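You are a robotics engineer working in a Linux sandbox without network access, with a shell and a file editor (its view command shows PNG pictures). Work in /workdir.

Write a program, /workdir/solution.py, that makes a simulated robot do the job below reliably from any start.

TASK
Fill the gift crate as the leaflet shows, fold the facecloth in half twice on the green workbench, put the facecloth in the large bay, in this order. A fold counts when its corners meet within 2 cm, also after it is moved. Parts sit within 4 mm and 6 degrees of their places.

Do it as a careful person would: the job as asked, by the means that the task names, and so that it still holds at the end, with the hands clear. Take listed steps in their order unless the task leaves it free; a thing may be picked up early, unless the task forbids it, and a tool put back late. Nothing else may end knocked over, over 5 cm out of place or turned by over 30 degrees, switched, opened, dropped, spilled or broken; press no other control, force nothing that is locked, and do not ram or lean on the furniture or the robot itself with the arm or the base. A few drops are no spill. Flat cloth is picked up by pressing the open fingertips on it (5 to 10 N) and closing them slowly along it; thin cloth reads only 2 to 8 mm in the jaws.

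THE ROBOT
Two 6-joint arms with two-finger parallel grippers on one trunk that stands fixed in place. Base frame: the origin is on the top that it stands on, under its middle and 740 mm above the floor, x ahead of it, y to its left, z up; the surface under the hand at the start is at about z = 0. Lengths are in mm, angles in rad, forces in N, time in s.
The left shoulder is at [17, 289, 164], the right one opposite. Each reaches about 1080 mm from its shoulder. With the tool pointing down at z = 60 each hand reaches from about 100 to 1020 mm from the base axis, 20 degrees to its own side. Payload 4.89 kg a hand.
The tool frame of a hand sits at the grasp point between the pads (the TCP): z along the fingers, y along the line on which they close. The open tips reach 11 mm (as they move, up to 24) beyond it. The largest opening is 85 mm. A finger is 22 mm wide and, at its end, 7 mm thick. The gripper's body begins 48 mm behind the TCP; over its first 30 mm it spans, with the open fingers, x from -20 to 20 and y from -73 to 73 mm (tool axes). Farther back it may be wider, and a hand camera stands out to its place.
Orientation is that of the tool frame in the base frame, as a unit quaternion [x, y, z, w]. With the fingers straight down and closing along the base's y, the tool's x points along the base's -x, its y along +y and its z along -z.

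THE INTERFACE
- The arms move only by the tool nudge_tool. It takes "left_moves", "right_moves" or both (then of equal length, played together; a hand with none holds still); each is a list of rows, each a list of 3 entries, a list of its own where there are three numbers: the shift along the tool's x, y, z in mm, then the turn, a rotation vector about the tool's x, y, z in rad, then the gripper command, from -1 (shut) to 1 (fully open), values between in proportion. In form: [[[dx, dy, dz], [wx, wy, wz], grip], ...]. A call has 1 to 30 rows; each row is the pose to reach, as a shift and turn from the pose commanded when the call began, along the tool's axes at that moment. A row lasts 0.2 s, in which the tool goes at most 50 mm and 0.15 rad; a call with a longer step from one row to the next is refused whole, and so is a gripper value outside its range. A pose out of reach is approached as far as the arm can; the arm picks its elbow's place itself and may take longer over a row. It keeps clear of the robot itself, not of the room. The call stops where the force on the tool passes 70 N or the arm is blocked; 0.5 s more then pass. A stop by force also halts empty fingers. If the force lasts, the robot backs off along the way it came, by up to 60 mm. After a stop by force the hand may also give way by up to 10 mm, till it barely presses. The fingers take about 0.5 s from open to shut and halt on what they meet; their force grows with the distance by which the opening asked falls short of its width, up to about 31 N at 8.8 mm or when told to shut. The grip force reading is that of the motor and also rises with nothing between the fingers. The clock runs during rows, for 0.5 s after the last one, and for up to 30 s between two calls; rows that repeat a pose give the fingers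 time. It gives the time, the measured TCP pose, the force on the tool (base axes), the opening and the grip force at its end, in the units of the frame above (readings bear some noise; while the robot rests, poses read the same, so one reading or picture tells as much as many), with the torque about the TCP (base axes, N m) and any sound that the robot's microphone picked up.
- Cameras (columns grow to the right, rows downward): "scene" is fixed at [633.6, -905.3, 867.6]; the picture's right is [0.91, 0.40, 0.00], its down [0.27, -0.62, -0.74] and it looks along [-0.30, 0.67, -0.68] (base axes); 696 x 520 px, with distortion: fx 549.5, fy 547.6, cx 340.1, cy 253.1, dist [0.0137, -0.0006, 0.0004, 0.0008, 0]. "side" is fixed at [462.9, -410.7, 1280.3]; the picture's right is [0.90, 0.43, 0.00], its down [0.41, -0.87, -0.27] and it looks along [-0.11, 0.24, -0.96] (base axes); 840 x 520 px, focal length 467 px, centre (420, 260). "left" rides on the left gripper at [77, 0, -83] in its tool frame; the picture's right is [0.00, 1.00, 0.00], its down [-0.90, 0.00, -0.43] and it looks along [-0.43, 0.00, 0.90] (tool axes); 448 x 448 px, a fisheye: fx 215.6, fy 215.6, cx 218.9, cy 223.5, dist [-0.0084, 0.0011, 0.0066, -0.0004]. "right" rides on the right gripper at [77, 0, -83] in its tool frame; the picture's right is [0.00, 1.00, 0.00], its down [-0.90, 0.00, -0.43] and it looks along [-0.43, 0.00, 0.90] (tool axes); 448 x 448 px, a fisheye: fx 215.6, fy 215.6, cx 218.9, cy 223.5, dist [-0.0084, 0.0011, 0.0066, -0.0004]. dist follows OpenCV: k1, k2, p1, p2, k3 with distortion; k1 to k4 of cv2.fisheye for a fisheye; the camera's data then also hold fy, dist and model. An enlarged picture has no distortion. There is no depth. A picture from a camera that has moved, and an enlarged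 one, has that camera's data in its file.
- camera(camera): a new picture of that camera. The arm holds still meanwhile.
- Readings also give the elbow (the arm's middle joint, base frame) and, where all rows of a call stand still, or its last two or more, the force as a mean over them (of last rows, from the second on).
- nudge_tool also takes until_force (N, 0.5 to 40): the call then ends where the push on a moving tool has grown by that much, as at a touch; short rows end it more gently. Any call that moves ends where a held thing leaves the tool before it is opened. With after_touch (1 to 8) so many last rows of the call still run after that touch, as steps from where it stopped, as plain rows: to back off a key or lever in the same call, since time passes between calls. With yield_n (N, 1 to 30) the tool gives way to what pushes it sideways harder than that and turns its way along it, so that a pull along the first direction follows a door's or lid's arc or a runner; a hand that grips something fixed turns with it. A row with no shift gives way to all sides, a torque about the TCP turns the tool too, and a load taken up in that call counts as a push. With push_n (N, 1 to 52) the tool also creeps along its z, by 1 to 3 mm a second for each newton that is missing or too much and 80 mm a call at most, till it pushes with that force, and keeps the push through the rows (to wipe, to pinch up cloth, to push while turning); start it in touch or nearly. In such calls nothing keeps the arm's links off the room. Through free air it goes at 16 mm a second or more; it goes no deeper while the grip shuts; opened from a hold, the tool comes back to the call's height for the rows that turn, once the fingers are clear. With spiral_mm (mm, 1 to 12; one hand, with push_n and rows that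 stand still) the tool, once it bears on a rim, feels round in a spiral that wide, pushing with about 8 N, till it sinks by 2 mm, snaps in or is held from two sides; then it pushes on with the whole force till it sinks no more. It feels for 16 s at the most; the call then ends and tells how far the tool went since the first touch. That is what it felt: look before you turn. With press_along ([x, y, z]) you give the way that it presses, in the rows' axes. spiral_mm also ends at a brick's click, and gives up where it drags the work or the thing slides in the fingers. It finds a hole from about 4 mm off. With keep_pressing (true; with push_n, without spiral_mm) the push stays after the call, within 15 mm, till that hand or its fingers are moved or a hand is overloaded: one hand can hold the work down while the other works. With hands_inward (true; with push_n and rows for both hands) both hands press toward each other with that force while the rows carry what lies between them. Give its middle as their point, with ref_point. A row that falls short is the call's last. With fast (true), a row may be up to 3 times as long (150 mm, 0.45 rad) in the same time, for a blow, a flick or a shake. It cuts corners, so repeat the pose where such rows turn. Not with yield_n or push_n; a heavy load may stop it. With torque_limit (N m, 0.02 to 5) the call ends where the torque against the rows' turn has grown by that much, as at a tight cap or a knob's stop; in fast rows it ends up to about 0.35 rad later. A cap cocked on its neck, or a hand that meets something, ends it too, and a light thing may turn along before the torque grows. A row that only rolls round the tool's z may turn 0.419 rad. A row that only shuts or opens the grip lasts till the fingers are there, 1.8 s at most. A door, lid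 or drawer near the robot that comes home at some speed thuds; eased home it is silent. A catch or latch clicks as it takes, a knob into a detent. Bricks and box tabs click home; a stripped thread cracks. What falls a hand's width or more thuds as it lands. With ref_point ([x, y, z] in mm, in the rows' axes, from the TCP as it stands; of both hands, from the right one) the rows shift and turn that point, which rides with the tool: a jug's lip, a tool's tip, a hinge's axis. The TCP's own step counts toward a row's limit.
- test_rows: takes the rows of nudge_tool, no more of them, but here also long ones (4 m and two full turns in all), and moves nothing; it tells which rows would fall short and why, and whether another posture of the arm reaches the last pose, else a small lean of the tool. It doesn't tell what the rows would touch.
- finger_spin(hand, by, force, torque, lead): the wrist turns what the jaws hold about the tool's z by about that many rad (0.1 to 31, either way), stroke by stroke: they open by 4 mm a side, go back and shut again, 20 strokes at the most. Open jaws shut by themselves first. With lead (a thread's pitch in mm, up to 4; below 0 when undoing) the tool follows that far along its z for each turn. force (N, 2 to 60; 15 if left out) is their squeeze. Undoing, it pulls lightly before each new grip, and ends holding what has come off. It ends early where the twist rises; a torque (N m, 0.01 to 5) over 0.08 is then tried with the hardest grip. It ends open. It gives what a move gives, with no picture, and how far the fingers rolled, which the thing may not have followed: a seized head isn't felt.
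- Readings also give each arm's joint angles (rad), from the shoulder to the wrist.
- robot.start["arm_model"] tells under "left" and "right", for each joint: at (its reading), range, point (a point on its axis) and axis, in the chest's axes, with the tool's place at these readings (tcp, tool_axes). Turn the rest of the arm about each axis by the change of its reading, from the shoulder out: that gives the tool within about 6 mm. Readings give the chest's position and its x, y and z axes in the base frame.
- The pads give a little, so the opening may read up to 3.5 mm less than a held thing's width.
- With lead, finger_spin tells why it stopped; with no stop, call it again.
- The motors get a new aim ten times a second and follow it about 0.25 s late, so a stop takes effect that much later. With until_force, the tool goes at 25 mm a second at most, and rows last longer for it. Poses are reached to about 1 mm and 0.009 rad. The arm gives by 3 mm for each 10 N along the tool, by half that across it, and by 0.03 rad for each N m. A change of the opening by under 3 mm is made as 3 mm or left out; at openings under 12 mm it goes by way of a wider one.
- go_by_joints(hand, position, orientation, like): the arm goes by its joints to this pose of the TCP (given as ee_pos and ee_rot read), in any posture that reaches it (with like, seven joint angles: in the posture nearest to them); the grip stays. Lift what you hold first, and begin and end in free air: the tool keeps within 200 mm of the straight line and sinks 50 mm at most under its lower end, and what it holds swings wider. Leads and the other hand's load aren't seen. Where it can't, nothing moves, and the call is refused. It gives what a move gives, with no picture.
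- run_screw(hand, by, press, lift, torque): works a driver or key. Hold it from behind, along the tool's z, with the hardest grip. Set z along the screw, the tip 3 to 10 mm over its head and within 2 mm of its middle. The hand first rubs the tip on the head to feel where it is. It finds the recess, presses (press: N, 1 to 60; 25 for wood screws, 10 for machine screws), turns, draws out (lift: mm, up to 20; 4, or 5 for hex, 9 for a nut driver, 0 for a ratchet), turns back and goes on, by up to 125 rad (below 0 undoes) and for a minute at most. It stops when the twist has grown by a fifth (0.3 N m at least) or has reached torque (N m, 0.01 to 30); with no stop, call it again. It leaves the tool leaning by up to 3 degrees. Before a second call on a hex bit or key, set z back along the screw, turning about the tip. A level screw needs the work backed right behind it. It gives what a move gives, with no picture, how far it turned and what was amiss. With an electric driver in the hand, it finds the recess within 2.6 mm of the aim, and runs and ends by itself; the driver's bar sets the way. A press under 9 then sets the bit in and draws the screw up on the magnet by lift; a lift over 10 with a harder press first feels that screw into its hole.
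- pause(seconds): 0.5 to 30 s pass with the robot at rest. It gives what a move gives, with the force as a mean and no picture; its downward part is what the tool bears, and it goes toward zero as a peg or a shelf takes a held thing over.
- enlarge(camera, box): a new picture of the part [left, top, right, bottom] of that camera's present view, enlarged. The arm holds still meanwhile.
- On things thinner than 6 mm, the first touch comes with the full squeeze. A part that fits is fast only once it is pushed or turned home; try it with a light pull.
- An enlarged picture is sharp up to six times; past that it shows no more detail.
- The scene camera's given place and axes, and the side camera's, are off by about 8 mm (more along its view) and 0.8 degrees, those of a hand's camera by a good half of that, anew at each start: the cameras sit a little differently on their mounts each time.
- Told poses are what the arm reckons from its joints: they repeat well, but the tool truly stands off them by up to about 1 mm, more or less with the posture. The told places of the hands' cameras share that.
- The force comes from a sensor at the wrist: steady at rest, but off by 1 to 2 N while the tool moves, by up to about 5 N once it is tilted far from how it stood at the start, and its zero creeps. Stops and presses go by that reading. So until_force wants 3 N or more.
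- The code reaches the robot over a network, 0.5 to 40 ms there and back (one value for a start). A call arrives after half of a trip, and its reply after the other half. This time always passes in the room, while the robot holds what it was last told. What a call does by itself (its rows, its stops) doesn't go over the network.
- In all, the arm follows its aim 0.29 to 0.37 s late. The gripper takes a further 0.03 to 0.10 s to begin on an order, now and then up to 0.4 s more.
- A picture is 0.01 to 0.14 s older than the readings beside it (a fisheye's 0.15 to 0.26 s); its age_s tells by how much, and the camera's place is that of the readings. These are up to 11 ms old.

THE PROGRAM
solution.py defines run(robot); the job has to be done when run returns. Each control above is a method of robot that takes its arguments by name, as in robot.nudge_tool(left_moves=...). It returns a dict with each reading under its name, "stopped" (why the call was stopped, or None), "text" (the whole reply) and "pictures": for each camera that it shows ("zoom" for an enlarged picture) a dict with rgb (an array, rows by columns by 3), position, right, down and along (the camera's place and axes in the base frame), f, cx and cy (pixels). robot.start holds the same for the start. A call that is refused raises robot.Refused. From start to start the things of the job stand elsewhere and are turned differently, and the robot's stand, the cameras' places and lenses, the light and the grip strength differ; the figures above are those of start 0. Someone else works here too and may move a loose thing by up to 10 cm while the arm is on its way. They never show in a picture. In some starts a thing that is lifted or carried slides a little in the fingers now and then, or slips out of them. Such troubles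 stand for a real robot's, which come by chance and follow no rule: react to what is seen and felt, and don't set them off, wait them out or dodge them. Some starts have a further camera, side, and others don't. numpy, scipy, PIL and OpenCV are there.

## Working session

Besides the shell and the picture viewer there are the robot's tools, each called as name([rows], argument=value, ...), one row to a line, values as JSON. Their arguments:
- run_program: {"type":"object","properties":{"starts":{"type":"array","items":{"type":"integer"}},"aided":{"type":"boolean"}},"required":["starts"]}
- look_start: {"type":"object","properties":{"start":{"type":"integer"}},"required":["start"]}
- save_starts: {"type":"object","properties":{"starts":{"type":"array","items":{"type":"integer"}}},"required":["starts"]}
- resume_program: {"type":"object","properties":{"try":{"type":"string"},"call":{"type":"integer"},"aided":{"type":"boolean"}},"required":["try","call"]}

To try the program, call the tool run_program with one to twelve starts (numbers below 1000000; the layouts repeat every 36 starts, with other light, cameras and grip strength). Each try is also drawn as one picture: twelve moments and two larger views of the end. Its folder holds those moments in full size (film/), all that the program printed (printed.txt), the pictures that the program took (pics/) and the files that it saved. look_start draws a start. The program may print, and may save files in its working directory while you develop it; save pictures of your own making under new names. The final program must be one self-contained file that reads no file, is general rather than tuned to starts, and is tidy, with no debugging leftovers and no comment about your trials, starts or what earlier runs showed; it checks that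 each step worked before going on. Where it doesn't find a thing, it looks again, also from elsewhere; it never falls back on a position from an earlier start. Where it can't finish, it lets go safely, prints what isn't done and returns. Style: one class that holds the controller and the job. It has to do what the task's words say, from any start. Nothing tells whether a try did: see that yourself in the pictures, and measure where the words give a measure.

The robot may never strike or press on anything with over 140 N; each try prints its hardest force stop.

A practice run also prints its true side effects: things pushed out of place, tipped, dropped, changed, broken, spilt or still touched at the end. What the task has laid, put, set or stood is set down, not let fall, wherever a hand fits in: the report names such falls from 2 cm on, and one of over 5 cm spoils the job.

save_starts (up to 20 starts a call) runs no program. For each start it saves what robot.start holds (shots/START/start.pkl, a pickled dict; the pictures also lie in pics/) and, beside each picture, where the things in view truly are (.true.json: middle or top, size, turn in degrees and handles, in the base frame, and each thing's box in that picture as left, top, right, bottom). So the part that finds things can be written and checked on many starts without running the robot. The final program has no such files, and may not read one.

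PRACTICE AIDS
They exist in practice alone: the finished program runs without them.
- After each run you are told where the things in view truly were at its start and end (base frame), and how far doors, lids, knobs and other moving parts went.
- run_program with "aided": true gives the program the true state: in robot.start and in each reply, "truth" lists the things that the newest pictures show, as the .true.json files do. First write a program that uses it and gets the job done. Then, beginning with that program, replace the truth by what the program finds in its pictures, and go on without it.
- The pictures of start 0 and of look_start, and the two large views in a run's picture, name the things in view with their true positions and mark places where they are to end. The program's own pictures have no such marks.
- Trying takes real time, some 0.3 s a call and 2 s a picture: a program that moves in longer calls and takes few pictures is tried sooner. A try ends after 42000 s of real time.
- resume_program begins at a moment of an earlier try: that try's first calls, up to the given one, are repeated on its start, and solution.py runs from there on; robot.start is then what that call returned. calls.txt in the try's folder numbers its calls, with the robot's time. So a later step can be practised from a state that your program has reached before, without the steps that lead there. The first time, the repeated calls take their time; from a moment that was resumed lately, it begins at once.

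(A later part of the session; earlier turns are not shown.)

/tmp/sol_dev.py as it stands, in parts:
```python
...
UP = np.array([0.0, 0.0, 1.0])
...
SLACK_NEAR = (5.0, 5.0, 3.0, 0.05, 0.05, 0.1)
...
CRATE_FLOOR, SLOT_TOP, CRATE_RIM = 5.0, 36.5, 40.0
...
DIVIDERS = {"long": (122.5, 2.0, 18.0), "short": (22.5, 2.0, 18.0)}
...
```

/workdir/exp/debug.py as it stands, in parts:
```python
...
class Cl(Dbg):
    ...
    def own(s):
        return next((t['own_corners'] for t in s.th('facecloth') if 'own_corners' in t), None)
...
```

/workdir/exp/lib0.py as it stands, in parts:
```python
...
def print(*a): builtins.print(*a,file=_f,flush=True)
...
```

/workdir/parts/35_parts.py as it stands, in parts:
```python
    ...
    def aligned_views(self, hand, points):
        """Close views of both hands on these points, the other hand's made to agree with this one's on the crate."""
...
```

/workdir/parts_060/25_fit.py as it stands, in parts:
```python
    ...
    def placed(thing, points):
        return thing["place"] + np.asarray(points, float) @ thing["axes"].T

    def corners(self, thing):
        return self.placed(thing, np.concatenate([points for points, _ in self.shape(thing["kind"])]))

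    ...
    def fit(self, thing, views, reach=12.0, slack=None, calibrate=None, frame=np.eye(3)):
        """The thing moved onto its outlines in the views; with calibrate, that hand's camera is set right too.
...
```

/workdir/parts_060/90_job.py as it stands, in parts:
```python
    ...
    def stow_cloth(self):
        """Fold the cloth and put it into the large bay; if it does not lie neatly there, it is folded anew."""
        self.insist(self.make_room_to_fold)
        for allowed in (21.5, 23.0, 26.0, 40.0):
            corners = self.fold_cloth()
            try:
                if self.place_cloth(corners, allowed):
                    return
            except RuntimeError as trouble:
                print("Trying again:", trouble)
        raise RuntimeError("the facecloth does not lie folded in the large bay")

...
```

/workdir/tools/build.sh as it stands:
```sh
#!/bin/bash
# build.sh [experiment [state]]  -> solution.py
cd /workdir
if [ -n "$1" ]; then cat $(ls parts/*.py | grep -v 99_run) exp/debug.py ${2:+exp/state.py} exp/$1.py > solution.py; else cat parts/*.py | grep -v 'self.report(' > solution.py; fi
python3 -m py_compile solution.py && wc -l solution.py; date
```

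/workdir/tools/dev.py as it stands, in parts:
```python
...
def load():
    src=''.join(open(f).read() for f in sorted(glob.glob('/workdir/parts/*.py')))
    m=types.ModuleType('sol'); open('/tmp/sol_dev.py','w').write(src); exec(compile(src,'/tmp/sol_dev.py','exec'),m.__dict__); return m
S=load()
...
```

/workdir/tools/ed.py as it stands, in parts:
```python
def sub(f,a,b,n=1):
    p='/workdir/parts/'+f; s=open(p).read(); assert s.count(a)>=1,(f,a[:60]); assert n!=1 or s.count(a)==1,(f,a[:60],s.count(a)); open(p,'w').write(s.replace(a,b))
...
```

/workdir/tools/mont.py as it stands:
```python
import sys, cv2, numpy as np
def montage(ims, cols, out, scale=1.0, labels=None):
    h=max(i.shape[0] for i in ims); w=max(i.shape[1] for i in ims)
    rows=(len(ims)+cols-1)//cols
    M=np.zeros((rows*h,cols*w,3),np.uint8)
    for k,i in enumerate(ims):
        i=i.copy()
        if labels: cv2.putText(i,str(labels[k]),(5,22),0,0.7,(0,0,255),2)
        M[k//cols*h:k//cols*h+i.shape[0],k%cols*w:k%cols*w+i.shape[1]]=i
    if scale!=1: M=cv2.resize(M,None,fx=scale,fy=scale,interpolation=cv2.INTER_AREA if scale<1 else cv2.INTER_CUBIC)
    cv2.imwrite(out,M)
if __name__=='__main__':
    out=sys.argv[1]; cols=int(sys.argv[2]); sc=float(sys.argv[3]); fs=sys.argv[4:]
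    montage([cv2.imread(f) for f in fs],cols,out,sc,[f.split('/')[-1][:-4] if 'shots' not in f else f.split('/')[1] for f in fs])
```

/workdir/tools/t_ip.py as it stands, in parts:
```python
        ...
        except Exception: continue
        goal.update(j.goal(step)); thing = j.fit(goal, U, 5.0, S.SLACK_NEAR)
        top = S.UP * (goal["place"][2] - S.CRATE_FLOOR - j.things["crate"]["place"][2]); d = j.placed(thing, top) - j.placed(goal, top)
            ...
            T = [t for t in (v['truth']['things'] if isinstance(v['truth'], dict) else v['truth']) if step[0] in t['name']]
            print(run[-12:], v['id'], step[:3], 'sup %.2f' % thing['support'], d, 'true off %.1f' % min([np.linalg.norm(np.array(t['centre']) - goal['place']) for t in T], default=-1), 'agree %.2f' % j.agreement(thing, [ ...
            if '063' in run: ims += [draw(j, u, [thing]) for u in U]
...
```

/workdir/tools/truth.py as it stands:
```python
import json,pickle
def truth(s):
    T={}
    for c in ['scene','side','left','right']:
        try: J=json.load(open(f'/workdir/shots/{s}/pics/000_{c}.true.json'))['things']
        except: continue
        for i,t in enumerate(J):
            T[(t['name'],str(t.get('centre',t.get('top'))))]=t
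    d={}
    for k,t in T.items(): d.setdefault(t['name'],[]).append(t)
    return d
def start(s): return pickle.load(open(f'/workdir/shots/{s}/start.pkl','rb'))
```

View /workdir/view/a.png

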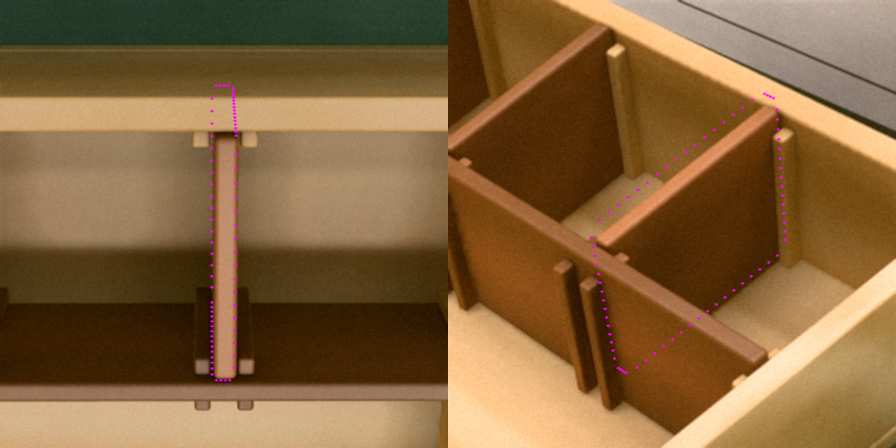

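```bash
cd /workdir && grep -n "hidden below" parts/*.py | cut -c1-200; grep -n "^CRATE_\|^DIVIDERS\|^SLOT" parts/00_head.py; sed -n 200,209p runs/063_start102/log.txt | cut -c1-200
```

```text
parts/25_fit.py:152:            keep = self.visible(view, self.placed(thing, own)) & (self.placed(thing, own)[:, 2] > thing.get("hidden below", -np.inf))
parts/35_parts.py:509:        goal = dict(self.goal(step), **{"hidden below": CRATE_RIM - 2.0})
42:CRATE_HALF = (126.0, 129.0, 20.0)
44:CRATE_BOXES = [((123.0, 0.0, 20.0), (3.0, 129.0, 20.0)), ((-123.0, 0.0, 20.0), (3.0, 129.0, 20.0)), ((0.0, 126.0, 20.0), (126.0, 3.0, 20.0)),
46:CRATE_FLOOR, SLOT_TOP, CRATE_RIM = 5.0, 36.5, 40.0
49:DIVIDERS = {"long": (122.5, 2.0, 18.0), "short": (22.5, 2.0, 18.0)}
    > lower call 351 t 459.8 right ['short', -97.0, 75.0, 0.0] 1 [394.5, -35.8, 82.0, 0.0, 0.0, 0.0] [0.05, 0.03, -0.02]
       STOP 352  the force on the tool changed by as much as was a [394.6, -35.0, 73.0, 0.0, -0.0, 0.0] [0.3, -0.1, 1.1]
      > rub call 352 t 462.5 right 1.5 1.2 0.0 [394.6, -35.0, 73.0, 0.0, -0.0, 0.0] [0.01, 0.05, -0.02]
       STOP 355  the force on the tool changed by as much as was a [394.0, -35.3, 42.1, 0.0, 0.0, 0.0] [0.2, 0.1, 1.7]
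      = True
  > in_place call 357 t 474.4 right ['short', -97.0, 75.0, 0.0]
     note v111 crate crate@[490.5, -111.2, -0.8] z[0.001, -0.001, 1.0] yaw0.1 sup0.96 TRUE [490.0, -110.0, 20.0] yaw 90.0 tilt 0
    = False
PRINT Trying again: the short divider is not seen in its place
  > pick call 364 t 478.4 short
```

```bash
cd /workdir/tools && python3 - <<'E'
from ed import *
sub('25_fit.py','''(self.placed(thing, own)[:, 2] > thing.get("hidden below", -np.inf))''','''(own[:, 2] > thing.get("hidden below", -np.inf))''')
sub('35_parts.py','''        goal = dict(self.goal(step), **{"hidden below": CRATE_RIM - 2.0})
        views = self.aligned_views(hand, self.corners(goal))
        goal.update(self.goal(step))
        thing = self.fit(goal, views, 5.0, SLACK_NEAR)
        top = UP * (goal["place"][2] - CRATE_FLOOR - self.things["crate"]["place"][2])
''','''        views = self.aligned_views(hand, self.corners(self.goal(step)))
        goal = self.goal(step)
        top = UP * (goal["place"][2] - CRATE_FLOOR - self.things["crate"]["place"][2])
        thing = self.fit(dict(goal, **{"hidden below": CRATE_RIM - 2.0 - CRATE_FLOOR - top[2]}), views, 5.0, SLACK_NEAR)
''')
E
sed -i 's/goal.update(j.goal(step)); thing = j.fit(goal, U/goal = j.goal(step); goal["hidden below"] = 33 - (goal["place"][2] - 5 - j.things["crate"]["place"][2]); thing = j.fit(goal, U/' t_ip.py; timeout 560 python3 t_ip.py 063 059 058
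```

```text
/059_start10 59 ('long', -72.0, 0.0) sup 0.49 [ 0.55 -0.55  3.01] true off 8.6 agree 0.60
long 31 [0.49 0.78 0.83] [0.8 1.7 3. ]
short 94 [0.46 0.6  0.66] [0.8 1.2 2.7]
pink 18 [0.73 0.8  0.83] [0.9 1.2 1.7]
teal 18 [0.91 0.92 0.94] [0.7 1.1 1.1]
orange 17 [0.7  0.76 0.82] [0.5 1.3 1.5]
purple 16 [0.67 0.71 0.76] [0.7 1.3 1.4]
blue 15 [0.73 0.78 0.89] [0.5 0.8 2.3]
```

```bash
cd /workdir && n=$(grep -n "FILLED long" runs/059_start10/log.txt | head -1 | cut -d: -f1); sed -n "$((n-22)),$((n+1))p" runs/059_start10/log.txt | cut -c1-210; cd tools; python3 - <<'E'
from dev import *
for i in (59,64,70,90,120,200):
    try: v=pickle.load(open('/workdir/runs/059_start10/v%03d.pkl'%i,'rb'))
    except: continue
    print(i,[(t['name'][:9],t['centre'],t['yaw'],t['tilt']) for t in (v['truth']['things'] if isinstance(v['truth'],dict) else v['truth']) if 'long' in t['name'] or 'crate' in t['name']])
E
```

```text
     note v37 crate crate@[567.9, -5.0, -0.6] z[0.001, -0.001, 1.0] yaw1.9 sup0.84 TRUE [568.0, -4.0, 20.0] yaw 92.0 tilt 0
     carried v39 long@[496.5, -6.5, 60.6] z[-0.0, -0.013, 1.0] yaw-88.4 sup0.67 moved [-0.12, 0.55, -0.35] gap 4.1 TRUE [496.0, -6.0, 60.0] yaw 92.0 tilt 0
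     note v41 crate crate@[568.0, -5.2, -0.7] z[0.001, -0.003, 1.0] yaw1.8 sup0.92 TRUE [568.0, -4.0, 20.0] yaw 92.0 tilt 0
     carried v43 long@[495.9, -8.1, 62.1] z[-0.0, 0.004, 1.0] yaw-88.0 sup0.70 moved [0.36, -0.12, 0.53] gap 4.1 TRUE [496.0, -7.0, 62.0] yaw 93.0 tilt 1
    > lower call 168 t 279.1 right ['long', -72.0, 0.0, 1.57] 1 [492.9, 44.7, 96.0, -0.01, 0.0, 1.61] [0.01, -0.01, 0.0]
       STOP 170  the force on the tool changed by as much as was a [493.8, 45.4, 76.2, -0.02, 0.0, 1.61] [0.2, 0.0, 1.2]
      = False
    > withdraw call 170 t 283.4 right ['long', -72.0, 0.0, 1.57] 1
       note v45 crate crate@[567.3, -6.4, -0.8] z[0.001, -0.003, 1.0] yaw2.1 sup0.90 TRUE [568.0, -5.0, 20.0] yaw 92.0 tilt 0
       carried v47 long@[496.3, -8.2, 44.9] z[0.0, 0.069, 0.998] yaw-88.1 sup0.64 moved [-0.46, -0.74, 3.49] gap 4.1 TRUE [496.0, -7.0, 45.0] yaw 92.0 tilt 5
       note v49 crate crate@[567.6, -4.4, 0.2] z[0.001, -0.004, 1.0] yaw1.8 sup0.88 TRUE [568.0, -3.0, 20.0] yaw 92.0 tilt 0
       carried v51 long@[496.0, -5.6, 68.8] z[-0.005, -0.006, 1.0] yaw-88.2 sup0.73 moved [0.43, 0.4, 1.41] gap 4.1 TRUE [496.0, -5.0, 68.0] yaw 92.0 tilt 0
     note v53 crate crate@[567.6, -4.7, -0.7] z[0.001, -0.003, 1.0] yaw1.8 sup0.87 TRUE [568.0, -3.0, 20.0] yaw 92.0 tilt 0
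     carried v55 long@[495.4, -7.1, 60.2] z[0.008, -0.008, 1.0] yaw-88.2 sup0.69 moved [-0.16, -0.34, -1.51] gap 4.1 TRUE [495.0, -6.0, 60.0] yaw 92.0 tilt 0
    > lower call 194 t 295.9 right ['long', -72.0, 0.0, 1.57] 1 [493.3, 43.8, 96.9, 0.06, 0.0, 1.61] [0.04, -0.01, -0.02]
      > rub call 195 t 298.7 right 1.5 0.0 0.02 [493.1, 44.8, 84.5, 0.06, 0.0, 1.61] [-0.11, 0.0, 0.01]
       STOP 198  the force on the tool changed by as much as was a [493.9, 44.3, 65.0, 0.06, 0.01, 1.61] [0.0, -0.9, 0.3]
      = True
  > in_place call 200 t 311.6 right ['long', -72.0, 0.0, 1.57]
     note v57 crate crate@[567.5, -5.0, -0.6] z[0.001, -0.0, 1.0] yaw2.0 sup0.97 TRUE [567.0, -3.0, 20.0] yaw 92.0 tilt 0
    = True
   note v59 crate crate@[567.5, -5.0, -0.6] z[0.001, -0.0, 1.0] yaw2.0 sup0.97 TRUE [567.0, -3.0, 20.0] yaw 92.0 tilt 0
FILLED long 216.4
> fill call 205 t 312.7
59 [('pine gift', [567.0, -3.0, 20.0], 92.0, 0), ('long divi', [496.0, -6.0, 31.0], 92.0, 2)]
64 [('pine gift', [567.0, -3.0, 20.0], 92.0, 0), ('long divi', [496.0, -6.0, 31.0], 92.0, 2)]
70 [('pine gift', [567.0, -3.0, 20.0], 92.0, 0), ('long divi', [496.0, -6.0, 31.0], 92.0, 2)]
90 [('pine gift', [567.0, -3.0, 20.0], 92.0, 0), ('long divi', [495.0, -6.0, 23.0], 92.0, 0)]
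120 [('pine gift', [567.0, -3.0, 20.0], 92.0, 0), ('long divi', [495.0, -6.0, 23.0], 92.0, 0)]
200 [('pine gift', [565.0, 3.0, 20.0], 93.0, 0), ('long divi', [494.0, -1.0, 23.0], 93.0, 0)]
```

```bash
cd /workdir/tools && python3 - <<'E'
from ed import *
sub('35_parts.py','''        thing = self.fit(dict(goal, **{"hidden below": CRATE_RIM - 2.0 - CRATE_FLOOR - top[2]}), views, 5.0, SLACK_NEAR)
''','''        guesses = [{**self.goal(step, lift), "hidden below": CRATE_RIM - 2.0 - CRATE_FLOOR - top[2]} for lift in (0.0, 7.0)]
        thing = max((self.fit(guess, views, 5.0, SLACK_NEAR) for guess in guesses), key=lambda thing: thing["support"])
''')
E
python3 - <<'E'
s=open('/workdir/tools/t_ip.py').read()
s=s.replace("thing = j.fit(goal, U, 5.0, S.SLACK_NEAR)","F = [j.fit(dict(goal, place=goal['place'] + S.UP * l), U, 5.0, S.SLACK_NEAR) for l in (0, 7)]; thing = max(F, key=lambda t: t['support'])")
s=s.replace("'sup %.2f' % thing['support'], d,","'sup', np.array([f['support'] for f in F]), d,")
open('/workdir/tools/t_ip.py','w').write(s)
E
(timeout 560 python3 t_ip.py 063 059 058 > /tmp/a.txt 2>&1 & timeout 560 python3 t_ip.py 055 056 > /tmp/b.txt 2>&1; wait); cat /tmp/a.txt /tmp/b.txt
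```

```text
/059_start10 59 ('long', -72.0, 0.0) sup [0.49 0.81] [0.52 0.7  7.78] true off 8.6 agree 0.82
long 31 [0.78 0.79 0.83] [0.8 2.  7.8]
short 94 [0.46 0.6  0.66] [0.8 1.2 2.7]
pink 18 [0.77 0.8  0.85] [0.8 1.1 1.7]
teal 18 [0.91 0.92 0.94] [0.7 1.  1.1]
orange 17 [0.7  0.76 0.83] [0.5 1.3 1.5]
purple 16 [0.67 0.71 0.77] [0.7 1.4 1.4]
blue 15 [0.73 0.78 0.89] [0.5 0.8 2.3]
s/055_start1 134 ('blue', -97.0, 100.0) sup [0.02 0.06] [ 0.73 -2.92  6.95] true off 425.9 agree -0.77
/055_start10 130 ('purple', -97.0, 50.0) sup [0.   0.01] [-1.13 -2.    6.63] true off 159.0 agree -0.94
/055_start28 59 ('short', -97.0, 25.0) sup [0.04 0.  ] [0.39 1.6  0.18] true off 50.7 agree -0.91
/055_start31 98 ('short', -97.0, 25.0) sup [0.64 0.3 ] [ 3.84  0.38 -1.86] true off 0.7 agree 0.36
/055_start38 36 ('short', -97.0, -75.0) sup [0.18 0.12] [ 2.82 -2.28  0.68] true off 190.0 agree -1.34
/056_start20 40 ('short', -97.0, -75.0) sup [0.14 0.13] [ 3.83 -0.65  1.38] true off 24.3 agree -0.69
/056_start20 223 ('short', -97.0, -75.0) sup [0.03 0.  ] [-0.01  0.57  0.15] true off 29.9 agree -0.79
/056_start20 469 ('short', -97.0, -75.0) sup [0. 0.] [0. 0. 0.] true off 25.8 agree -0.83
/056_start27 39 ('short', -97.0, -75.0) sup [0.1  0.12] [-2.13  0.34  6.28] true off 151.0 agree -1.07
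/056_start27 59 ('short', -97.0, -25.0) sup [0.06 0.06] [0.31 1.72 0.26] true off 51.2 agree -0.91
/056_start27 82 ('short', -97.0, 25.0) sup [0. 0.] [-0.6   0.47 -0.  ] true off 51.4 agree -0.96
/056_start27 165 ('short', -97.0, 75.0) sup [0.14 0.16] [ 3.67 -0.41  9.03] true off 50.6 agree -1.20
/056_start27 214 ('short', -97.0, 75.0) sup [0. 0.] [0. 0. 0.] true off 51.0 agree 0.00
/056_start27 230 ('teal', -97.0, -50.0) sup [0.84 0.59] [-3.1  -0.67 -0.13] true off 3.1 agree 0.14
/056_start27 240 ('orange', -97.0, 0.0) sup [0.73 0.81] [ 0.6  -1.82  4.96] true off 1.7 agree 0.84
/056_start40 35 ('short', -97.0, -75.0) sup [0.12 0.09] [2.96 1.11 0.87] true off 76.2 agree -1.21
/056_start40 55 ('short', -97.0, -25.0) sup [0.04 0.17] [ 7.46 -2.67  6.08] true off 50.5 agree -1.05
/056_start40 80 ('short', -97.0, 25.0) sup [0.07 0.25] [3.44 0.7  6.73] true off 49.1 agree -1.14
/056_start40 158 ('short', -97.0, 75.0) sup [0. 0.] [0. 0. 0.] true off 50.9 agree 0.00
/056_start40 171 ('short', -97.0, 75.0) sup [0. 0.] [0. 0. 0.] true off 49.8 agree 0.00
/056_start41 27 ('long', -72.0, 0.0) sup [0.38 0.39] [3.06 0.1  6.96] true off 21.5 agree 0.31
/056_start41 56 ('short', -97.0, -75.0) sup [0.18 0.16] [-0.31  0.98  0.24] true off 108.6 agree -0.94
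/056_start41 76 ('short', -97.0, -25.0) sup [0.04 0.  ] [0.29 0.86 0.3 ] true off 50.8 agree -0.94
/056_start41 119 ('short', -97.0, 25.0) sup [0.07 0.07] [ 4.02 -1.91  1.09] true off 50.3 agree -1.10
/056_start41 150 ('short', -97.0, 75.0) sup [0.55 0.53] [ 4.86 -0.65 -1.  ] true off 1.9 agree 0.59
/056_start41 193 ('teal', -97.0, -50.0) sup [0.02 0.  ] [-2.2   0.25 -0.23] true off 122.5 agree -0.94
/056_start41 212 ('orange', -97.0, 0.0) sup [0.03 0.02] [ 0.82 -1.84 -0.24] true off 396.5 agree -0.93
/056_start41 248 ('purple', -97.0, 50.0) sup [0.   0.01] [ 0.44 -0.19  7.09] true off 203.3 agree -0.89
/056_start41 269 ('blue', -97.0, 100.0) sup [0.02 0.02] [-0.84  0.54 -0.96] true off 71.6 agree -0.89
/056_start42 23 ('long', -72.0, 0.0) sup [0.02 0.02] [ 0.08 -0.01  7.  ] true off 42.9 agree -0.72
/056_start42 48 ('short', -97.0, -75.0) sup [0.22 0.15] [ 3.68 -1.96  0.23] true off 140.4 agree -1.47
/056_start42 68 ('short', -97.0, -25.0) sup [0.07 0.06] [ 4.   -0.85  0.78] true off 37.7 agree -1.20
/056_start42 97 ('short', -97.0, 25.0) sup [0.13 0.07] [ 3.82 -1.47  1.33] true off 20.8 agree -1.25
/056_start43 22 ('long', -72.0, 0.0) sup [0. 0.] [0. 0. 0.] true off 348.0 agree -0.95
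/056_start43 47 ('short', -97.0, -75.0) sup [0.1  0.12] [ 3.38 -2.6   5.89] true off 14.5 agree -0.47
/056_start43 61 ('short', -97.0, -75.0) sup [0.5 0.5] [1.66 2.09 5.36] true off 5.0 agree 0.56
/056_start43 223 ('short', -97.0, -75.0) sup [0. 0.] [0. 0. 0.] true off 3.6 agree 0.57
/056_start43 261 ('short', -97.0, -75.0) sup [0.68 0.72] [ 0.08 -2.32  6.3 ] true off 4.3 agree 0.60
/056_start43 271 ('short', -97.0, -25.0) sup [0.15 0.27] [3.62 0.35 7.12] true off 1.2 agree -4.41
/056_start44 36 ('short', -97.0, -75.0) sup [0.18 0.12] [ 4.09 -0.37  0.68] true off 94.1 agree -1.21
/056_start44 56 ('short', -97.0, -25.0) sup [0.2  0.24] [4.03 4.7  7.04] true off 19.6 agree -0.11
/056_start44 146 ('short', -97.0, -25.0) sup [0. 0.] [0. 0. 0.] true off 19.0 agree -0.49
/056_start44 162 ('short', -97.0, -25.0) sup [0. 0.] [0. 0. 0.] true off 18.7 agree -0.69
/056_start44 220 ('short', -97.0, 75.0) sup [0. 0.] [0. 0. 0.] true off 0.5 agree -0.00
/056_start45 27 ('long', -72.0, 0.0) sup [0.03 0.01] [ 0.32 -0.9  -0.07] true off 45.9 agree -0.22
/056_start45 52 ('short', -97.0, -75.0) sup [0.09 0.15] [ 3.78 -0.81  9.27] true off 144.2 agree -1.10
/056_start45 72 ('short', -97.0, -25.0) sup [0.02 0.1 ] [5.21 1.34 7.69] true off 50.4 agree -1.02
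/056_start45 78 ('short', -97.0, -25.0) sup [0.04 0.  ] [-0.56  3.35 -0.94] true off 50.7 agree -0.92
/056_start45 105 ('short', -97.0, 25.0) sup [0.06 0.07] [1.46 0.27 7.23] true off 49.9 agree -0.99
/056_start45 132 ('short', -97.0, 75.0) sup [0.05 0.03] [ 0.48 -1.67  0.65] true off 51.4 agree -0.93
/056_start45 157 ('pink', -97.0, -100.0) sup [0.03 0.01] [ 0.12  3.8  -2.07] true off 245.0 agree -1.27
/056_start45 188 ('orange', -97.0, 0.0) sup [0.04 0.03] [ 0.04 -0.05  0.01] true off 156.2 agree -0.96
/056_start45 209 ('purple', -97.0, 50.0) sup [0.   0.02] [-0.45 -3.67  7.78] true off 145.8 agree -1.01
/056_start45 255 ('purple', -97.0, 50.0) sup [0. 0.] [0. 0. 0.] true off 358.8 agree -0.94
/056_start45 268 ('purple', -97.0, 50.0) sup [0.04 0.06] [-0.37 -2.05  5.83] true off 358.8 agree -0.95
/056_start46 22 ('long', -72.0, 0.0) sup [0.02 0.03] [-0.61 -0.02  6.96] true off 157.0 agree -0.79
/056_start46 49 ('short', -97.0, -75.0) sup [0.16 0.14] [ 5.04 -2.26  0.3 ] true off 10.7 agree -0.66
/056_start46 239 ('short', -97.0, -25.0) sup [0.04 0.  ] [-0.04  2.88 -0.74] true off 49.9 agree -0.84
/056_start46 266 ('short', -97.0, 25.0) sup [0. 0.] [-0.19 -0.   -0.01] true off 50.4 agree -0.92
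/056_start47 28 ('long', -72.0, 0.0) sup [0.35 0.3 ] [ 7.25 -1.62 -0.3 ] true off 24.0 agree 0.46
/056_start47 65 ('short', -97.0, -75.0) sup [0.07 0.19] [ 4.35 -0.32  6.85] true off 166.0 agree -1.09
/056_start47 85 ('short', -97.0, -25.0) sup [0.1  0.04] [0.74 0.38 1.34] true off 51.0 agree -0.97
/056_start47 116 ('short', -97.0, 25.0) sup [0.08 0.1 ] [ 4.16 -1.88  7.37] true off 51.6 agree -1.13
/056_start47 141 ('short', -97.0, 75.0) sup [0.11 0.15] [3.12 0.62 4.18] true off 49.8 agree -1.16
/056_start47 171 ('pink', -97.0, -100.0) sup [0.02 0.01] [ 1.06  1.13 -0.19] true off 91.1 agree -0.94
/056_start47 315 ('teal', -97.0, -50.0) sup [0. 0.] [0. 0. 0.] true off 957.4 agree -0.95
/056_start47 338 ('teal', -97.0, -50.0) sup [0.08 0.14] [-3.17  0.49  7.51] true off 957.6 agree -0.85
/056_start47 348 ('orange', -97.0, 0.0) sup [0.78 0.79] [ 0.57 -1.17  5.02] true off 1.5 agree 0.70
long 27 [0.   0.03 0.81] [1.  7.  7.2]
short 115 [0.   0.04 0.6 ] [0.9 6.1 9.3]
pink 19 [0.02 0.58 0.84] [1.3 2.3 3.8]
teal 16 [0.   0.08 0.94] [1.9 2.7 7.5]
orange 16 [0.03 0.37 0.8 ] [0.9 3.4 5. ]
purple 18 [0.   0.01 0.73] [0.9 6.8 7.8]
blue 12 [0.02 0.12 0.84] [0.8 2.6 7. ]
```

```bash
cd /workdir/tools && python3 - <<'E'
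from ed import *
sub('35_parts.py','''        guesses = [{**self.goal(step, lift), "hidden below": CRATE_RIM - 2.0 - CRATE_FLOOR - top[2]} for lift in (0.0, 7.0)]
''','''        # A divider may have jammed a little above the floor.
        lifts = (0.0, 7.0) if step[0] in DIVIDERS else (0.0,)
        guesses = [{**self.goal(step, lift), "hidden below": CRATE_RIM - 2.0 - CRATE_FLOOR - top[2]} for lift in lifts]
''')
E
cd /workdir; grep -n "    def " parts/40_cloth.py; sed -n '/def fold_cloth/,$p' parts/40_cloth.py
```

```text
4:    def find_cloth(self):
14:    def cloth_outline(self, view, level):
30:    def see_cloth(self, half=230.0, level=4.0):
44:    def tip(self, outline, index):
57:    def inner_angles(outline):
64:    def cloth_tips(self, outline):
70:    def neighbours(self, outline):
87:    def share(outline):
92:    def rectangle(outline):
101:    def pinch_place(self, tip, sense, inset):
107:    def pinch_pose(self, hand, place, along, lean, tilt, flip=0):
112:    def cloth_room(self, hand, pose):
115:    def leans(self, hand, place, along, free):
124:    def stance(self, places, flips):
136:    def stances(self, stations, flips):
153:    def edge(self, corners):
157:    def by_edge(self, edge, along=0.0, ahead=0.0, height=0.0):
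160:    def moved_edge(self, edge, along=0.0, ahead=0.0, turn=0.0):
163:    def blend(self, first, second, share):
166:    def station(self, offsets, edge, ahead, height, tilt=0.0):
172:    def plan_lead(self, stations, holding=False):
178:    def in_reach(self, stances):
190:    def begin_lead(self, plans, gap):
198:    def course(self, hand, stations, lean, flip):
206:    def steady_leads(self, stations):
218:    def station_room(self, places):
227:    def bench_free(self, line, depth):
233:    def lane_station(self, lane, width, along, height):
237:    def choose_lane(self):
252:    def strip_fits(self, hem):
256:    def strip_lines(self):
271:    def make_room_to_fold(self):
290:    def lead(self, stances, step=22.0):
297:    def carry(self, stances, step=22.0):
302:    def moved(self, stance, shift):
305:    def come_over(self, high, gap):
309:    def touch(self, low):
315:    def work_jaws(self, hands, gap, still, **options):
325:    def release_path(self, line, ahead, height, way=1.0):
329:    def lay_down(self, stances):
335:    def spread_path(self, width, shorter=0.0):
342:    def spread_plans(self, pairs, peel):
360:    def spread(self, pairs, peel):
386:    def into_lane(self, outline, outward):
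394:    def tug_plans(self, ways):
402:    def tug(self, ways):
411:    def let_cloth_go(self):
426:    def corner_near(self, view, guess, outward, level=4.0):
438:    def top_corner(self, view, corner, ways, level):
460:    def see_corner(self, corners, number, level):
472:    def see_ends(self, hands, ends, level, within):
485:    def ahead_of(self, line, width, depth):
489:    def free_hem(self, outline):
498:    def hem_stations(self, stops, slack=0.0):
502:    def return_path(self, hem):
507:    def return_stances(self, ends):
513:    def landing_path(self, line):
518:    def first_folds(self, ends):
527:    def land(self, line, stances):
541:    def first_fold(self, ends):
557:    def second_folds(self, corners):
567:    def second_fold(self, corners):
584:    def facing(self, outline, way):
589:    def as_tips(self, first, second):
594:    def fold_twice(self, hem, allowed):
624:    def fold_cloth(self):
651:    def put_away_plans(self, corners):
663:    def put_away(self, corners):
677:    def crate_depth(self, points, half, middle=0.0):
682:    def place_cloth(self, corners, allowed):
    def fold_cloth(self):
        """Spread the cloth until a hem lies free, and fold it twice. Gives the corners of the folded cloth, those of the second crease first."""
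        allowed, failures, heaps = 16.5, 0, 0
        for attempt in range(36):
            try:
                outline = self.see_cloth()
                hem = None if failures else self.free_hem(outline)
                on_crate = self.crate_depth(outline, CRATE_HALF[:2]).max() > 10.0
                heaps = heaps + 1 if self.share(outline) < 0.6 else 0
                if hem is not None:
                    heaps = 1
                    corners = self.fold_twice(hem, allowed)
                    if corners is not None:
                        return corners
                    allowed += 0.75 if allowed < 20.0 else 3.0
                elif failures % 3 == 2 or on_crate or heaps % 6 == 5:
                    self.tug(self.into_lane(outline, self.heading(2.4 * attempt * (not on_crate) - np.pi / 2)))
                else:
                    pairs, skipped = self.neighbours(outline)[:5], max(heaps - 2, 0) // 2 % 3
                    self.spread(pairs[skipped:] + pairs[:skipped], peel=heaps > 0 and heaps % 2 == 0)
                failures = 0
            except RuntimeError as trouble:
                print("Trying again:", trouble)
                failures += 1
                self.let_cloth_go()
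        raise RuntimeError("the facecloth could not be folded neatly")

    def put_away_plans(self, corners):
        """Plans to take the folded cloth by the crease between its first two corners and trail it over the left wall into the large bay."""
        crate, start = self.things["crate"], self.moved_edge(self.edge(corners), 0.0, PACKET_REACH)
        wall = np.r_[self.placed(crate, [LARGE_BAY[0], CRATE_HALF[1], 0.0])[:2], self.bearing(crate["axes"][:, 0])]
        entry, open_place = self.moved_edge(wall, 0.0, 65.0), self.moved_edge(start, 0.0, -PACKET_GAP / 2)
        path = [(open_place, 0.0, 0.0), (open_place, 0.0, 90.0), (start, -8.0, 28.0), (self.blend(start, entry, 0.5), 0.0, 30.0), (entry, 0.0, 36.0),
                (wall, 30.0, 64.0), (wall, -20.0, 66.0), (wall, -65.0, 52.0), (wall, -105.0, 36.0),
                (wall, -145.0, CRATE_FLOOR + 23.0), (wall, -152.0, CRATE_FLOOR + 37.0), (wall, -152.0, 120.0)]
        for hand in HANDS:
            stations = [self.station({hand: 0.0}, *stop, LAYERS_TILT) for stop in path]
            yield from ({"stances": stances} for stances in itertools.islice(self.steady_leads(stations), 3))

    def put_away(self, corners):
        """The inner fingertip holds the folded cloth down while the outer one turns its crease up against it; then it is trailed into the bay."""
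        stances = self.begin_lead(self.put_away_plans(corners), PACKET_GAP)["stances"]
        hand, = stances[0]
        self.see_ends((hand, hand), corners[:2], 15.0, 16.0)
        self.touch(stances[0])
        self.work_jaws([hand], 0.0, self.heading(self.edge(corners)[2] + np.pi / 2), push_n=16.0)
        self.carry(stances[2:5], 14.0)
        self.carry(stances[5:9], 12.0)
        self.carry(stances[9:10], 12.0)
        self.set_gap(hand, 44.0, rows=3)
        self.lead(stances[10:], 16.0)
        self.cloth = self.placed(self.things["crate"], [LARGE_BAY[0], 0.0, 0.0]) * [1.0, 1.0, 0.0]

    def crate_depth(self, points, half, middle=0.0):
        """How far points lie inside a rectangle in the crate."""
        crate = self.things["crate"]
        return (half - np.abs(((points - crate["place"]) @ crate["axes"])[:, :2] - [middle, 0.0])).min(axis=1)

    def place_cloth(self, corners, allowed):
        """Put the folded cloth into the large bay. True if it is then seen there with its corners no farther apart than allowed."""
        for _ in range(3):
            try:
                self.find_crate_again("left")
                self.put_away(corners)
            except RuntimeError as trouble:
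                print("Trying again:", trouble)
                self.let_cloth_go()
            outline = self.see_cloth(level=16.0)
            if self.rectangle(outline)[1] < 0.82 or not 0.19 < self.share(outline) < 0.32:
                return False
            if self.crate_depth(outline, LARGE_BAY[1:], LARGE_BAY[0]).min() > -5.0:
                corners = self.facing(outline, -self.things["crate"]["axes"][:, 1])
                try:
                    seen = self.see_corner(corners, 3, CRATE_FLOOR + 15.0)
                except RuntimeError:
                    return self.rectangle(outline)[1] > 0.86
                self.report("bay", seen, cdist(seen, seen).max())
                return cdist(seen, seen).max() <= allowed
            if self.crate_depth(outline, CRATE_HALF[:2]).max() > 0.0:
                return False
            corners = self.facing(outline, corners[0] - corners[3])
        return False
```

```bash
cd /workdir; sed -n 426,484p parts/40_cloth.py; sed -n 513,623p parts/40_cloth.py; cat tools/st4.py; grep REPORT runs/063_start102/log.txt | cut -c1-330
```

```text
    def corner_near(self, view, guess, outward, level=4.0):
        """The outermost point of the cloth in a level direction, near a guess; None if no corner is seen there."""
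        span = np.arange(-55.0, 56.0)
        points = guess + np.stack(np.broadcast_arrays(span[:, None], span[None, :], level), axis=-1)
        pink = ndimage.binary_opening(self.sample(self.shade(view, "pink"), self.project(view, points)) > 0.5, np.ones((3, 3)))
        labels = ndimage.label(pink)[0]
        pink &= labels == np.bincount(labels[pink], minlength=1).argmax()
        if not 0.02 < pink.mean() < 0.75:
            return None
        corner = points[pink][np.argsort(points[pink] @ outward)[-8:]].mean(axis=0) * [1.0, 1.0, 0.0]
        return corner if np.abs(corner - guess).max() < 50.0 and self.visible(view, corner + self.patch(0.0, 8.0, 8.0)).all() else None

    def top_corner(self, view, corner, ways, level):
        """The corner of the uppermost layer near a corner whose sides run these ways: going outward, the light first drops at its edges."""
        span, offsets, slopes = np.arange(-40.0, 90.0, 0.5), np.arange(-35.0, 45.0, 0.5), np.linspace(-0.3, 0.3, 21)
        points = corner + UP * level + span[:, None, None] * ways[0] + span[None, :, None] * ways[1]
        cloth = ndimage.binary_closing(self.shade(view, "pink") > 0.3, np.ones((7, 7)))
        light = np.log(self.sample((view["rgb"][..., 0] * (0.6 + 0.4 * cloth)).astype(np.float32), self.project(view, points)) + 8.0)
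        light[~self.visible(view, points)] = np.nan
        drops = [np.nan_to_num(ndimage.gaussian_filter(image, (1.7, 2.0), order=(1, 0))) for image in (light, light.T)]
        found = np.zeros(2)
        for run in (np.arange(26.0, 50.0), np.arange(8.0, 34.0), np.arange(4.0, 24.0)):
            edges = []
            for drop, begin in zip(drops, found[::-1]):
                lines = np.broadcast_arrays(begin + run, offsets[:, None, None] + slopes[:, None] * (run - run.mean()))
                strengths = np.percentile(self.sample(drop, 2.0 * (np.stack(lines, axis=-1) - span[0])), 35, axis=2)
                best = strengths.max(axis=1)
                peaks = np.flatnonzero((best == ndimage.maximum_filter1d(best, 9)) & (best > 0.016))
                if not len(peaks):
                    return None
                edges.append(offsets[peaks[-1]] - slopes[strengths[peaks[-1]].argmax()] * min(run.mean(), 400.0 / run.mean()))
            found = np.array(edges)
        return corner + found @ ways

    def see_corner(self, corners, number, level):
        """A corner of the folded cloth from close above: that of its uppermost layer, and then those that stand out farthest."""
        corner, ways = corners[number], np.array([self.unit(corners[(number + step) % 4] - corners[number]) for step in (1, -1)])
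        eyes = [corner + inward * ways.sum(axis=0) + UP * height for height in (225.0, 275.0) for inward in (0.0, 25.0, -25.0)]
        for view in self.look_from("left", eyes, self.patch(corner + 10.0 * ways.sum(axis=0), 75.0, 75.0), 0.0):
            found = [self.top_corner(view, corner, ways, 1.5 * level + 3.0)]
            found += [self.corner_near(view, corner, -self.heading(angle)[:2] @ ways, level) for angle in (0.4, np.pi / 4, np.pi / 2 - 0.4)]
            if all(point is not None for point in found):
                return np.array(found)
        self.cloth = None
        raise RuntimeError("the facecloth does not lie as it did")

    def see_ends(self, hands, ends, level, within):
        """The ends of an edge of the cloth, as these hands see them near where they are expected; one that is hidden goes by the other."""
        edge, shifts = self.edge(ends), []
        for hand, end, sign in zip(hands, ends, (-1.0, 1.0)):
            found = self.corner_near(self.look(hand, end, 60.0), end, self.by_edge(edge, sign, -1.0) - self.by_edge(edge), level)
            shifts.append(None if found is None or np.linalg.norm(found - end) > within else found - end)
        self.report("ends", ends, shifts)
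        seen = [shift for shift in shifts if shift is not None]
        if not seen:
            self.cloth = None
            raise RuntimeError("the facecloth does not lie as it did")
        return ends + [seen[0] if shift is None else shift for shift in shifts]

    def landing_path(self, line):
        """Stations that lay the lower half of the hanging cloth down from a line."""
        hanging = CLOTH_SIDE - HEM_REACH - 5.0
        return self.hem_stations([(line, ahead, hanging + rise) for ahead, rise in ((-8.0, 50.0), (-10.0, 6.0), (90.0, -38.0), (140.0, -95.0), (145.0, -145.0))])

    def first_folds(self, ends):
        """Plans to lift the cloth by the hem between these ends, lay its lower half down from a line and bring the hem back to that."""
        start, reach, half = self.edge(ends[::-1]), PINCH_GAP / 2 - HEM_REACH, np.linalg.norm(ends[1] - ends[0]) / 2 - PINCH_ASIDE
        for line in self.strips:
            path = [(start, reach, 0.0), (start, reach, 90.0), (self.blend(start, line, 0.33), -10.0, 190.0), (self.blend(start, line, 0.67), -10.0, 270.0)]
            stances = self.plan_lead([self.station({"left": -half, "right": half}, *stop) for stop in path] + self.landing_path(line) + self.return_path(line))
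            if stances:
                yield {"stances": stances, "line": line}

    def land(self, line, stances):
        """Lay the lower half of the hanging cloth down until its hem lies straight, near enough to a line; gives that hem's ends."""
        aim = line
        for _ in range(4):
            self.carry(stances, 18.0)
            ends = self.see_ends(HANDS, self.ahead_of(line, CLOTH_SIDE, 0.0)[:2], 4.0, 48.0)
            if np.linalg.norm(ends[1] - ends[0]) > CLOTH_SIDE - 14.0 and self.strip_fits(self.edge(ends)):
                return ends
            aim = aim + np.clip(line - self.edge(ends), -15.0, 15.0) * [1.0, 1.0, 0.0]
            stances = self.plan_lead(self.landing_path(aim)[2::-2] + self.landing_path(aim)[1:], holding=True) or []
            if not stances:
                break
        raise RuntimeError("the lower hem does not come to lie as it should")

    def first_fold(self, ends):
        """Fold the cloth to a strip; gives the ends of its lower hem."""
        plan = self.begin_lead(self.first_folds(ends), PINCH_GAP)
        stances = plan["stances"]
        shifts = self.see_ends(HANDS[::-1], ends, 4.0, 16.0) - ends
        self.touch({hand: self.shifted(stances[0][hand], shift) for hand, shift in zip(HANDS[::-1], shifts)})
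        self.work_jaws(HANDS, 0.0, self.heading(self.edge(ends)[2] + np.pi / 2), push_n=PINCH_FORCE)
        self.carry(stances[1:2])
        self.carry(stances[2:5])
        lower = self.land(plan["line"], stances[5:9])
        self.carry(self.return_stances(lower)[:2], 14.0)
        lower = self.see_ends(HANDS, lower, 4.0, 14.0)
        self.lay_down(self.return_stances(lower)[1:])
        self.cloth = self.by_edge(self.edge(lower), 0.0, CLOTH_SIDE / 4)
        return lower

    def second_folds(self, corners):
        """Plans to lead the far end of the strip in an arc onto its near end. Its hems run from the first corner to the second."""
        width = np.linalg.norm(corners[2] + corners[3] - corners[0] - corners[1]) / 2
        goal, start = (self.moved_edge(np.r_[end[:2], self.bearing(corners[1] - corners[0]) + np.pi / 2], width / 2) for end in corners[:2])
        offsets, reach = {"left": width / 2 - PINCH_ASIDE + 2.0, "right": PINCH_ASIDE - width / 2}, STRIP_REACH - PINCH_GAP / 2
        path = [(start, reach, 0.0), (start, reach, 80.0), (start, STRIP_REACH + 20.0, 45.0), (start, 95.0, 88.0), (start, 155.0, 106.0),
                (start, 215.0, 90.0), (goal, -STRIP_FLAP - 20.0, 58.0), *self.release_path(goal, -STRIP_FLAP, 24.0)]
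        for stances in itertools.islice(self.steady_leads([self.station(offsets, *stop, LAYERS_TILT) for stop in path]), 2):
            yield {"stances": stances, "start": start}

    def second_fold(self, corners):
        """Fold the strip in half. If the hand at the hems has got only one of them, the end is laid back, which gives False."""
        plan, inward = self.begin_lead(self.second_folds(corners), PINCH_GAP), self.unit(corners[0] - corners[1])
        stances = plan["stances"]
        self.see_ends(("right", "left"), corners[1:3], 8.0, 25.0)
        self.touch(stances[0])
        self.work_jaws(HANDS, 0.0, inward, push_n=PINCH_FORCE)
        self.lead(stances[2:4], 16.0)
        if self.opening("right") < TWO_LAYERS or self.opening("left") < 1.0:
            back = self.release_path(plan["start"], PINCH_GAP / 2 - 2.0, 15.0, -1.0)
            self.lay_down([stances[2]] + [self.moved(stances[0], ahead * inward + height * UP) for _, ahead, height in back])
            return False
        self.carry(stances[4:7], 16.0)
        self.lay_down(stances[7:])
        self.cloth = (3.0 * (corners[0] + corners[3]) + corners[1] + corners[2]) / 8.0
        return True

    def facing(self, outline, way):
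        """The corners of the cloth, beginning with those of the edge that faces a way."""
        corners = self.rectangle(outline)[0]
        return np.roll(corners, -np.argmax((corners + np.roll(corners, -1, axis=0)) @ way), axis=0)

    def as_tips(self, first, second):
        """The ends of a straight edge as a pair of tips."""
        along = self.unit(second - first)
        return tuple({"point": point, "sides": {1: along, -1: -along}, "angle": np.pi / 2} for point in (first, second))

    def fold_twice(self, hem, allowed):
        """Make both folds and give the corners of the folded cloth, those of the second crease first.

        Where the cloth's own corners lie farther apart than allowed, or will after the second fold, it is spread again, which gives None.
        """
        lower = self.first_fold(hem)
        along = self.unit(lower[1] - lower[0])
        ahead = np.cross(UP, along)
        for last in (False, False, False, True):
            outline = self.see_cloth(level=8.0)
            corners = self.facing(outline, -ahead)
            seen = np.array([self.see_corner(corners, number, 8.0) for number in (0, 1)])
            upper = seen[:, 0]
            apart = max(np.linalg.norm(upper - lower + np.outer([0.0, HEM_SHIFT + HEM_SLACK / 2], along), axis=1))
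            strayed = max(cdist(points, [points[0], end]).min(axis=1).max() for points, end in zip(seen, lower))
            self.report("strip", lower, upper, apart, strayed)
            if last or self.share(outline) < 0.465 or max(apart, 1.5 * strayed) > allowed:
                self.spread([self.as_tips(*upper)], peel=True)
                return None
            if self.second_fold(np.r_[lower + np.outer((upper - lower) @ ahead / 2, ahead), corners[2:]]):
                break
        outline = self.see_cloth(level=15.0)
        corners = self.facing(outline, along)
        points = np.r_[self.see_corner(corners, 3, 15.0), lower[:1], upper[:1]]
        self.report("packet", points, cdist(points, points).max())
        if cdist(points, points).max() > allowed + 13.0:
            self.tug(self.into_lane(outline, -along - ahead))
            return None
        return corners

import glob,json,sys,numpy as np
from scipy.spatial.distance import pdist
for f in sorted(glob.glob('/workdir/runs/*/log.txt')):
    run=int(f.split('/')[-2][:3])
    if run<int(sys.argv[1]): continue
    o=[]
    for l in open(f):
        if l.startswith('REPORT {'):
            r=json.loads(l[7:])
            if not r['own']: continue
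            O=np.array(r['own'])
            if r['kind']=='strip':
                D=pdist(O[:,:2]); o.append('| S %.0f/%.0f(%.0f)'%(r['data'][2],r['data'][3],np.sort(D)[1]))
            if r['kind'] in('packet','bay'): o.append('%s %.0f(%.0f)'%(r['kind'][0].upper(),r['data'][1],pdist(O[:,:2]).max()))
    if o: print(f.split('/')[-2].replace('_start',':'),*o)
REPORT {"kind": "ends", "v": 219, "call": 745, "t": 1122.3, "own": [[484.0, 41.0, 3.0], [610.0, 307.0, 4.0], [400.0, 419.0, 3.0], [379.0, 135.0, 3.0]], "data": [[[484.9, 44.5, 0.0], [609.0, 308.4, 0.0]], [[-0.6, -3.1, 0.0], [0.2, -0.5, 0.0]]], "P": {}, "yaw": 0.007317070980891479}
REPORT {"kind": "ends", "v": 221, "call": 755, "t": 1148.7, "own": [[591.0, 220.0, 118.0], [320.0, 339.0, 117.0], [263.0, 199.0, 3.0], [541.0, 96.0, 3.0]], "data": [[[261.8, 201.6, 0.0], [538.2, 84.8, 0.0]], [[3.9, -2.4, 0.0], [2.5, 11.8, 0.0]]], "P": {}, "yaw": 0.007317070980891479}
REPORT {"kind": "ends", "v": 223, "call": 759, "t": 1154.6, "own": [[545.0, 152.0, 51.0], [279.0, 256.0, 50.0], [263.0, 199.0, 3.0], [541.0, 96.0, 3.0]], "data": [[[265.7, 199.2, 0.0], [540.7, 96.5, 0.0]], [[-0.5, 0.2, 0.0], [0.4, 0.6, 0.0]]], "P": {}, "yaw": 0.007317070980891479}
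REPORT {"kind": "strip", "v": 226, "call": 773, "t": 1180.1, "own": [[525.0, 100.0, 15.0], [261.0, 202.0, 13.0], [262.0, 197.0, 3.0], [542.0, 97.0, 3.0]], "data": [[[265.2, 199.5, 0.0], [541.0, 97.1, 0.0]], [[262.8, 203.8, 0.0], [525.7, 99.0, 0.0]], 4.998622734938094, 4.613395295746741], "P": {}, "yaw": 0.007317070980891479}
REPORT {"kind": "ends", "v": 228, "call": 778, "t": 1192.2, "own": [[525.0, 100.0, 15.0], [261.0, 202.0, 13.0], [262.0, 197.0, 3.0], [542.0, 97.0, 3.0]], "data": [[[540.4, 95.4, 0.0], [593.5, 228.1, 0.0]], [[0.4, -0.4, 0.0], [-3.5, -1.3, 0.0]]], "P": {}, "yaw": 0.007317070980891479}
REPORT {"kind": "packet", "v": 230, "call": 794, "t": 1231.0, "own": [[250.0, 205.0, 12.0], [256.0, 205.0, 8.0], [258.0, 200.0, 3.0], [257.0, 206.0, 24.0]], "data": [[[259.2, 208.6, 0.0], [252.5, 207.4, 0.0], [252.6, 206.9, 0.0], [253.1, 206.1, 0.0], [265.2, 199.5, 0.0], [262.8, 203.8, 0.0]], 14.963536428993242], "P": {}, "yaw":
REPORT {"kind": "ends", "v": 233, "call": 801, "t": 1244.9, "own": [[250.0, 205.0, 12.0], [256.0, 205.0, 8.0], [258.0, 200.0, 3.0], [257.0, 206.0, 24.0]], "data": [[[390.3, 151.1, 0.0], [439.4, 287.0, 0.0]], [[-6.5, -9.7, 0.0], [0.1, 1.6, 0.0]]], "P": {}, "yaw": 0.008265055648114401}
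REPORT {"kind": "bay", "v": 235, "call": 815, "t": 1274.4, "own": [[444.0, -32.0, 18.0], [447.0, -36.0, 13.0], [440.0, -29.0, 8.0], [448.0, -35.0, 30.0]], "data": [[[449.7, -29.6, 0.0], [443.4, -29.8, 0.0], [442.6, -30.4, 0.0], [442.4, -30.8, 0.0]], 7.4052907185418135], "P": {}, "yaw": 0.008265055648114401}
```

```bash
cd /workdir/tools; python3 st4.py 52 | cut -c1-150
```

```text
053:1 | S 29/10(23) | S 25/5(25) | S 26/8(26) P 29(180) B 17(178)
053:13 | S 12/7(19) P 23(10) B 17(19)
053:17 | S 40/6(21) | S 17/3(25) P 21(18) B 2(23)
053:23 | S 18/4(19)
053:24 | S 16/3(16) | S 27/3(22) | S 18/9(51) P 39(60) B 23(60)
053:25 | S 9/8(25) P 20(17) B 8(18)
053:33 | S 16/5(22) | S 15/5(25) P 21(17) B 10(18)
053:35 | S 13/4(31) | S 21/9(19) P 29(25) B 24(27)
053:6 | S 14/8(16) | S 15/4(22) P 22(20) B 25(26)
053:7 | S 15/5(18) | S 15/9(24) P 23(17) B 5(15)
054:10 | S 6/5(20) P 13(12)
054:13 | S 15/8(21) | S 7/8(14) P 21(17) B 22(22)
054:14 | S 13/12(14) | S 9/3(50) | S 11/6(16) P 23(18) B 3(11)
054:17 | S 8/4(12) | S 8/6(22) P 25(16) B 2(15)
054:2 | S 4/5(22) P 14(11) B 64(9) | S 8/12(17)
054:20 | S 6/4(26) P 15(27) | S 11/7(21) P 16(21) | S 10/9(16) P 24(20) B 5(15)
054:21 | S 12/4(18) P 16(16) | S 12/4(18) P 26(26) B 16(15)
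054:24 | S 16/10(19) P 19(20) | S 11/6(20) P 24(16)
054:27 | S 3/3(24) | S 9/5(19) P 21(19) B 3(12)
054:30 | S 9/7(16) | S 24/6(55) | S 5/6(14) P 22(16) B 9(14)
054:37 | S 7/5(18) P 18(16) B 5(18)
055:1 | S 18/5(18) | S 6/3(16) | S 6/6(6) P 14(15) B 12(12)
055:10 | S 12/5(21) | S 14/12(12) | S 7/7(19) P 12(9) B 8(9)
055:16 | S 6/5(16) | S 7/8(13) | S 5/12(16) | S 8/7(17) | S 10/9(18) P 12(14) B 17(17) | S 4/6(15) | S 10/6(8) | S 9/5(7)
055:18 | S 26/6(26) | S 15/2(19) | S 17/5(17) P 17(17) B 14(16)
055:21 | S 6/7(18) | S 7/7(20) P 10(13) B 6(8)
055:27 | S 12/4(18) | S 11/6(7) P 21(22) B 19(19)
055:28 | S 5/7(21) | S 6/7(18) P 12(9) B 18(20)
055:31 | S 6/4(15) | S 6/8(9) P 13(9) B 16(17)
055:61 | S 4/6(14) | S 7/11(10) | S 6/5(24) P 29(12) B 13(14)
063:102 | S 5/5(17) P 15(9) B 7(10)
```

```bash
cd /workdir/tools && python3 - <<'E'
from ed import *
sub('90_job.py','for allowed in (21.5, 23.0, 26.0, 40.0):','for allowed in (18.5, 19.0, 19.5, 20.0):')
E
cd /workdir && tools/build.sh && cp -r parts parts_064 && grep -n "report\|pickle\|open(" solution.py | head; python3 -c "
import ast,sys
t=ast.parse(open('/workdir/solution.py').read()); print([type(n).__name__+':'+getattr(n,'name','') for n in t.body if isinstance(n,(ast.ClassDef,ast.FunctionDef))])"; cd tools; timeout 400 python3 t_c.py 30 4 | tail -4
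```

```text
2708 solution.py
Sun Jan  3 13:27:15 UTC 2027
['ClassDef:Job', 'FunctionDef:run']
30 | cal 6 | slid r [  0. 160.] | ho orange z200 | parks 6 | 21s
 4 | cal 5 | parks 7 | 8s
```

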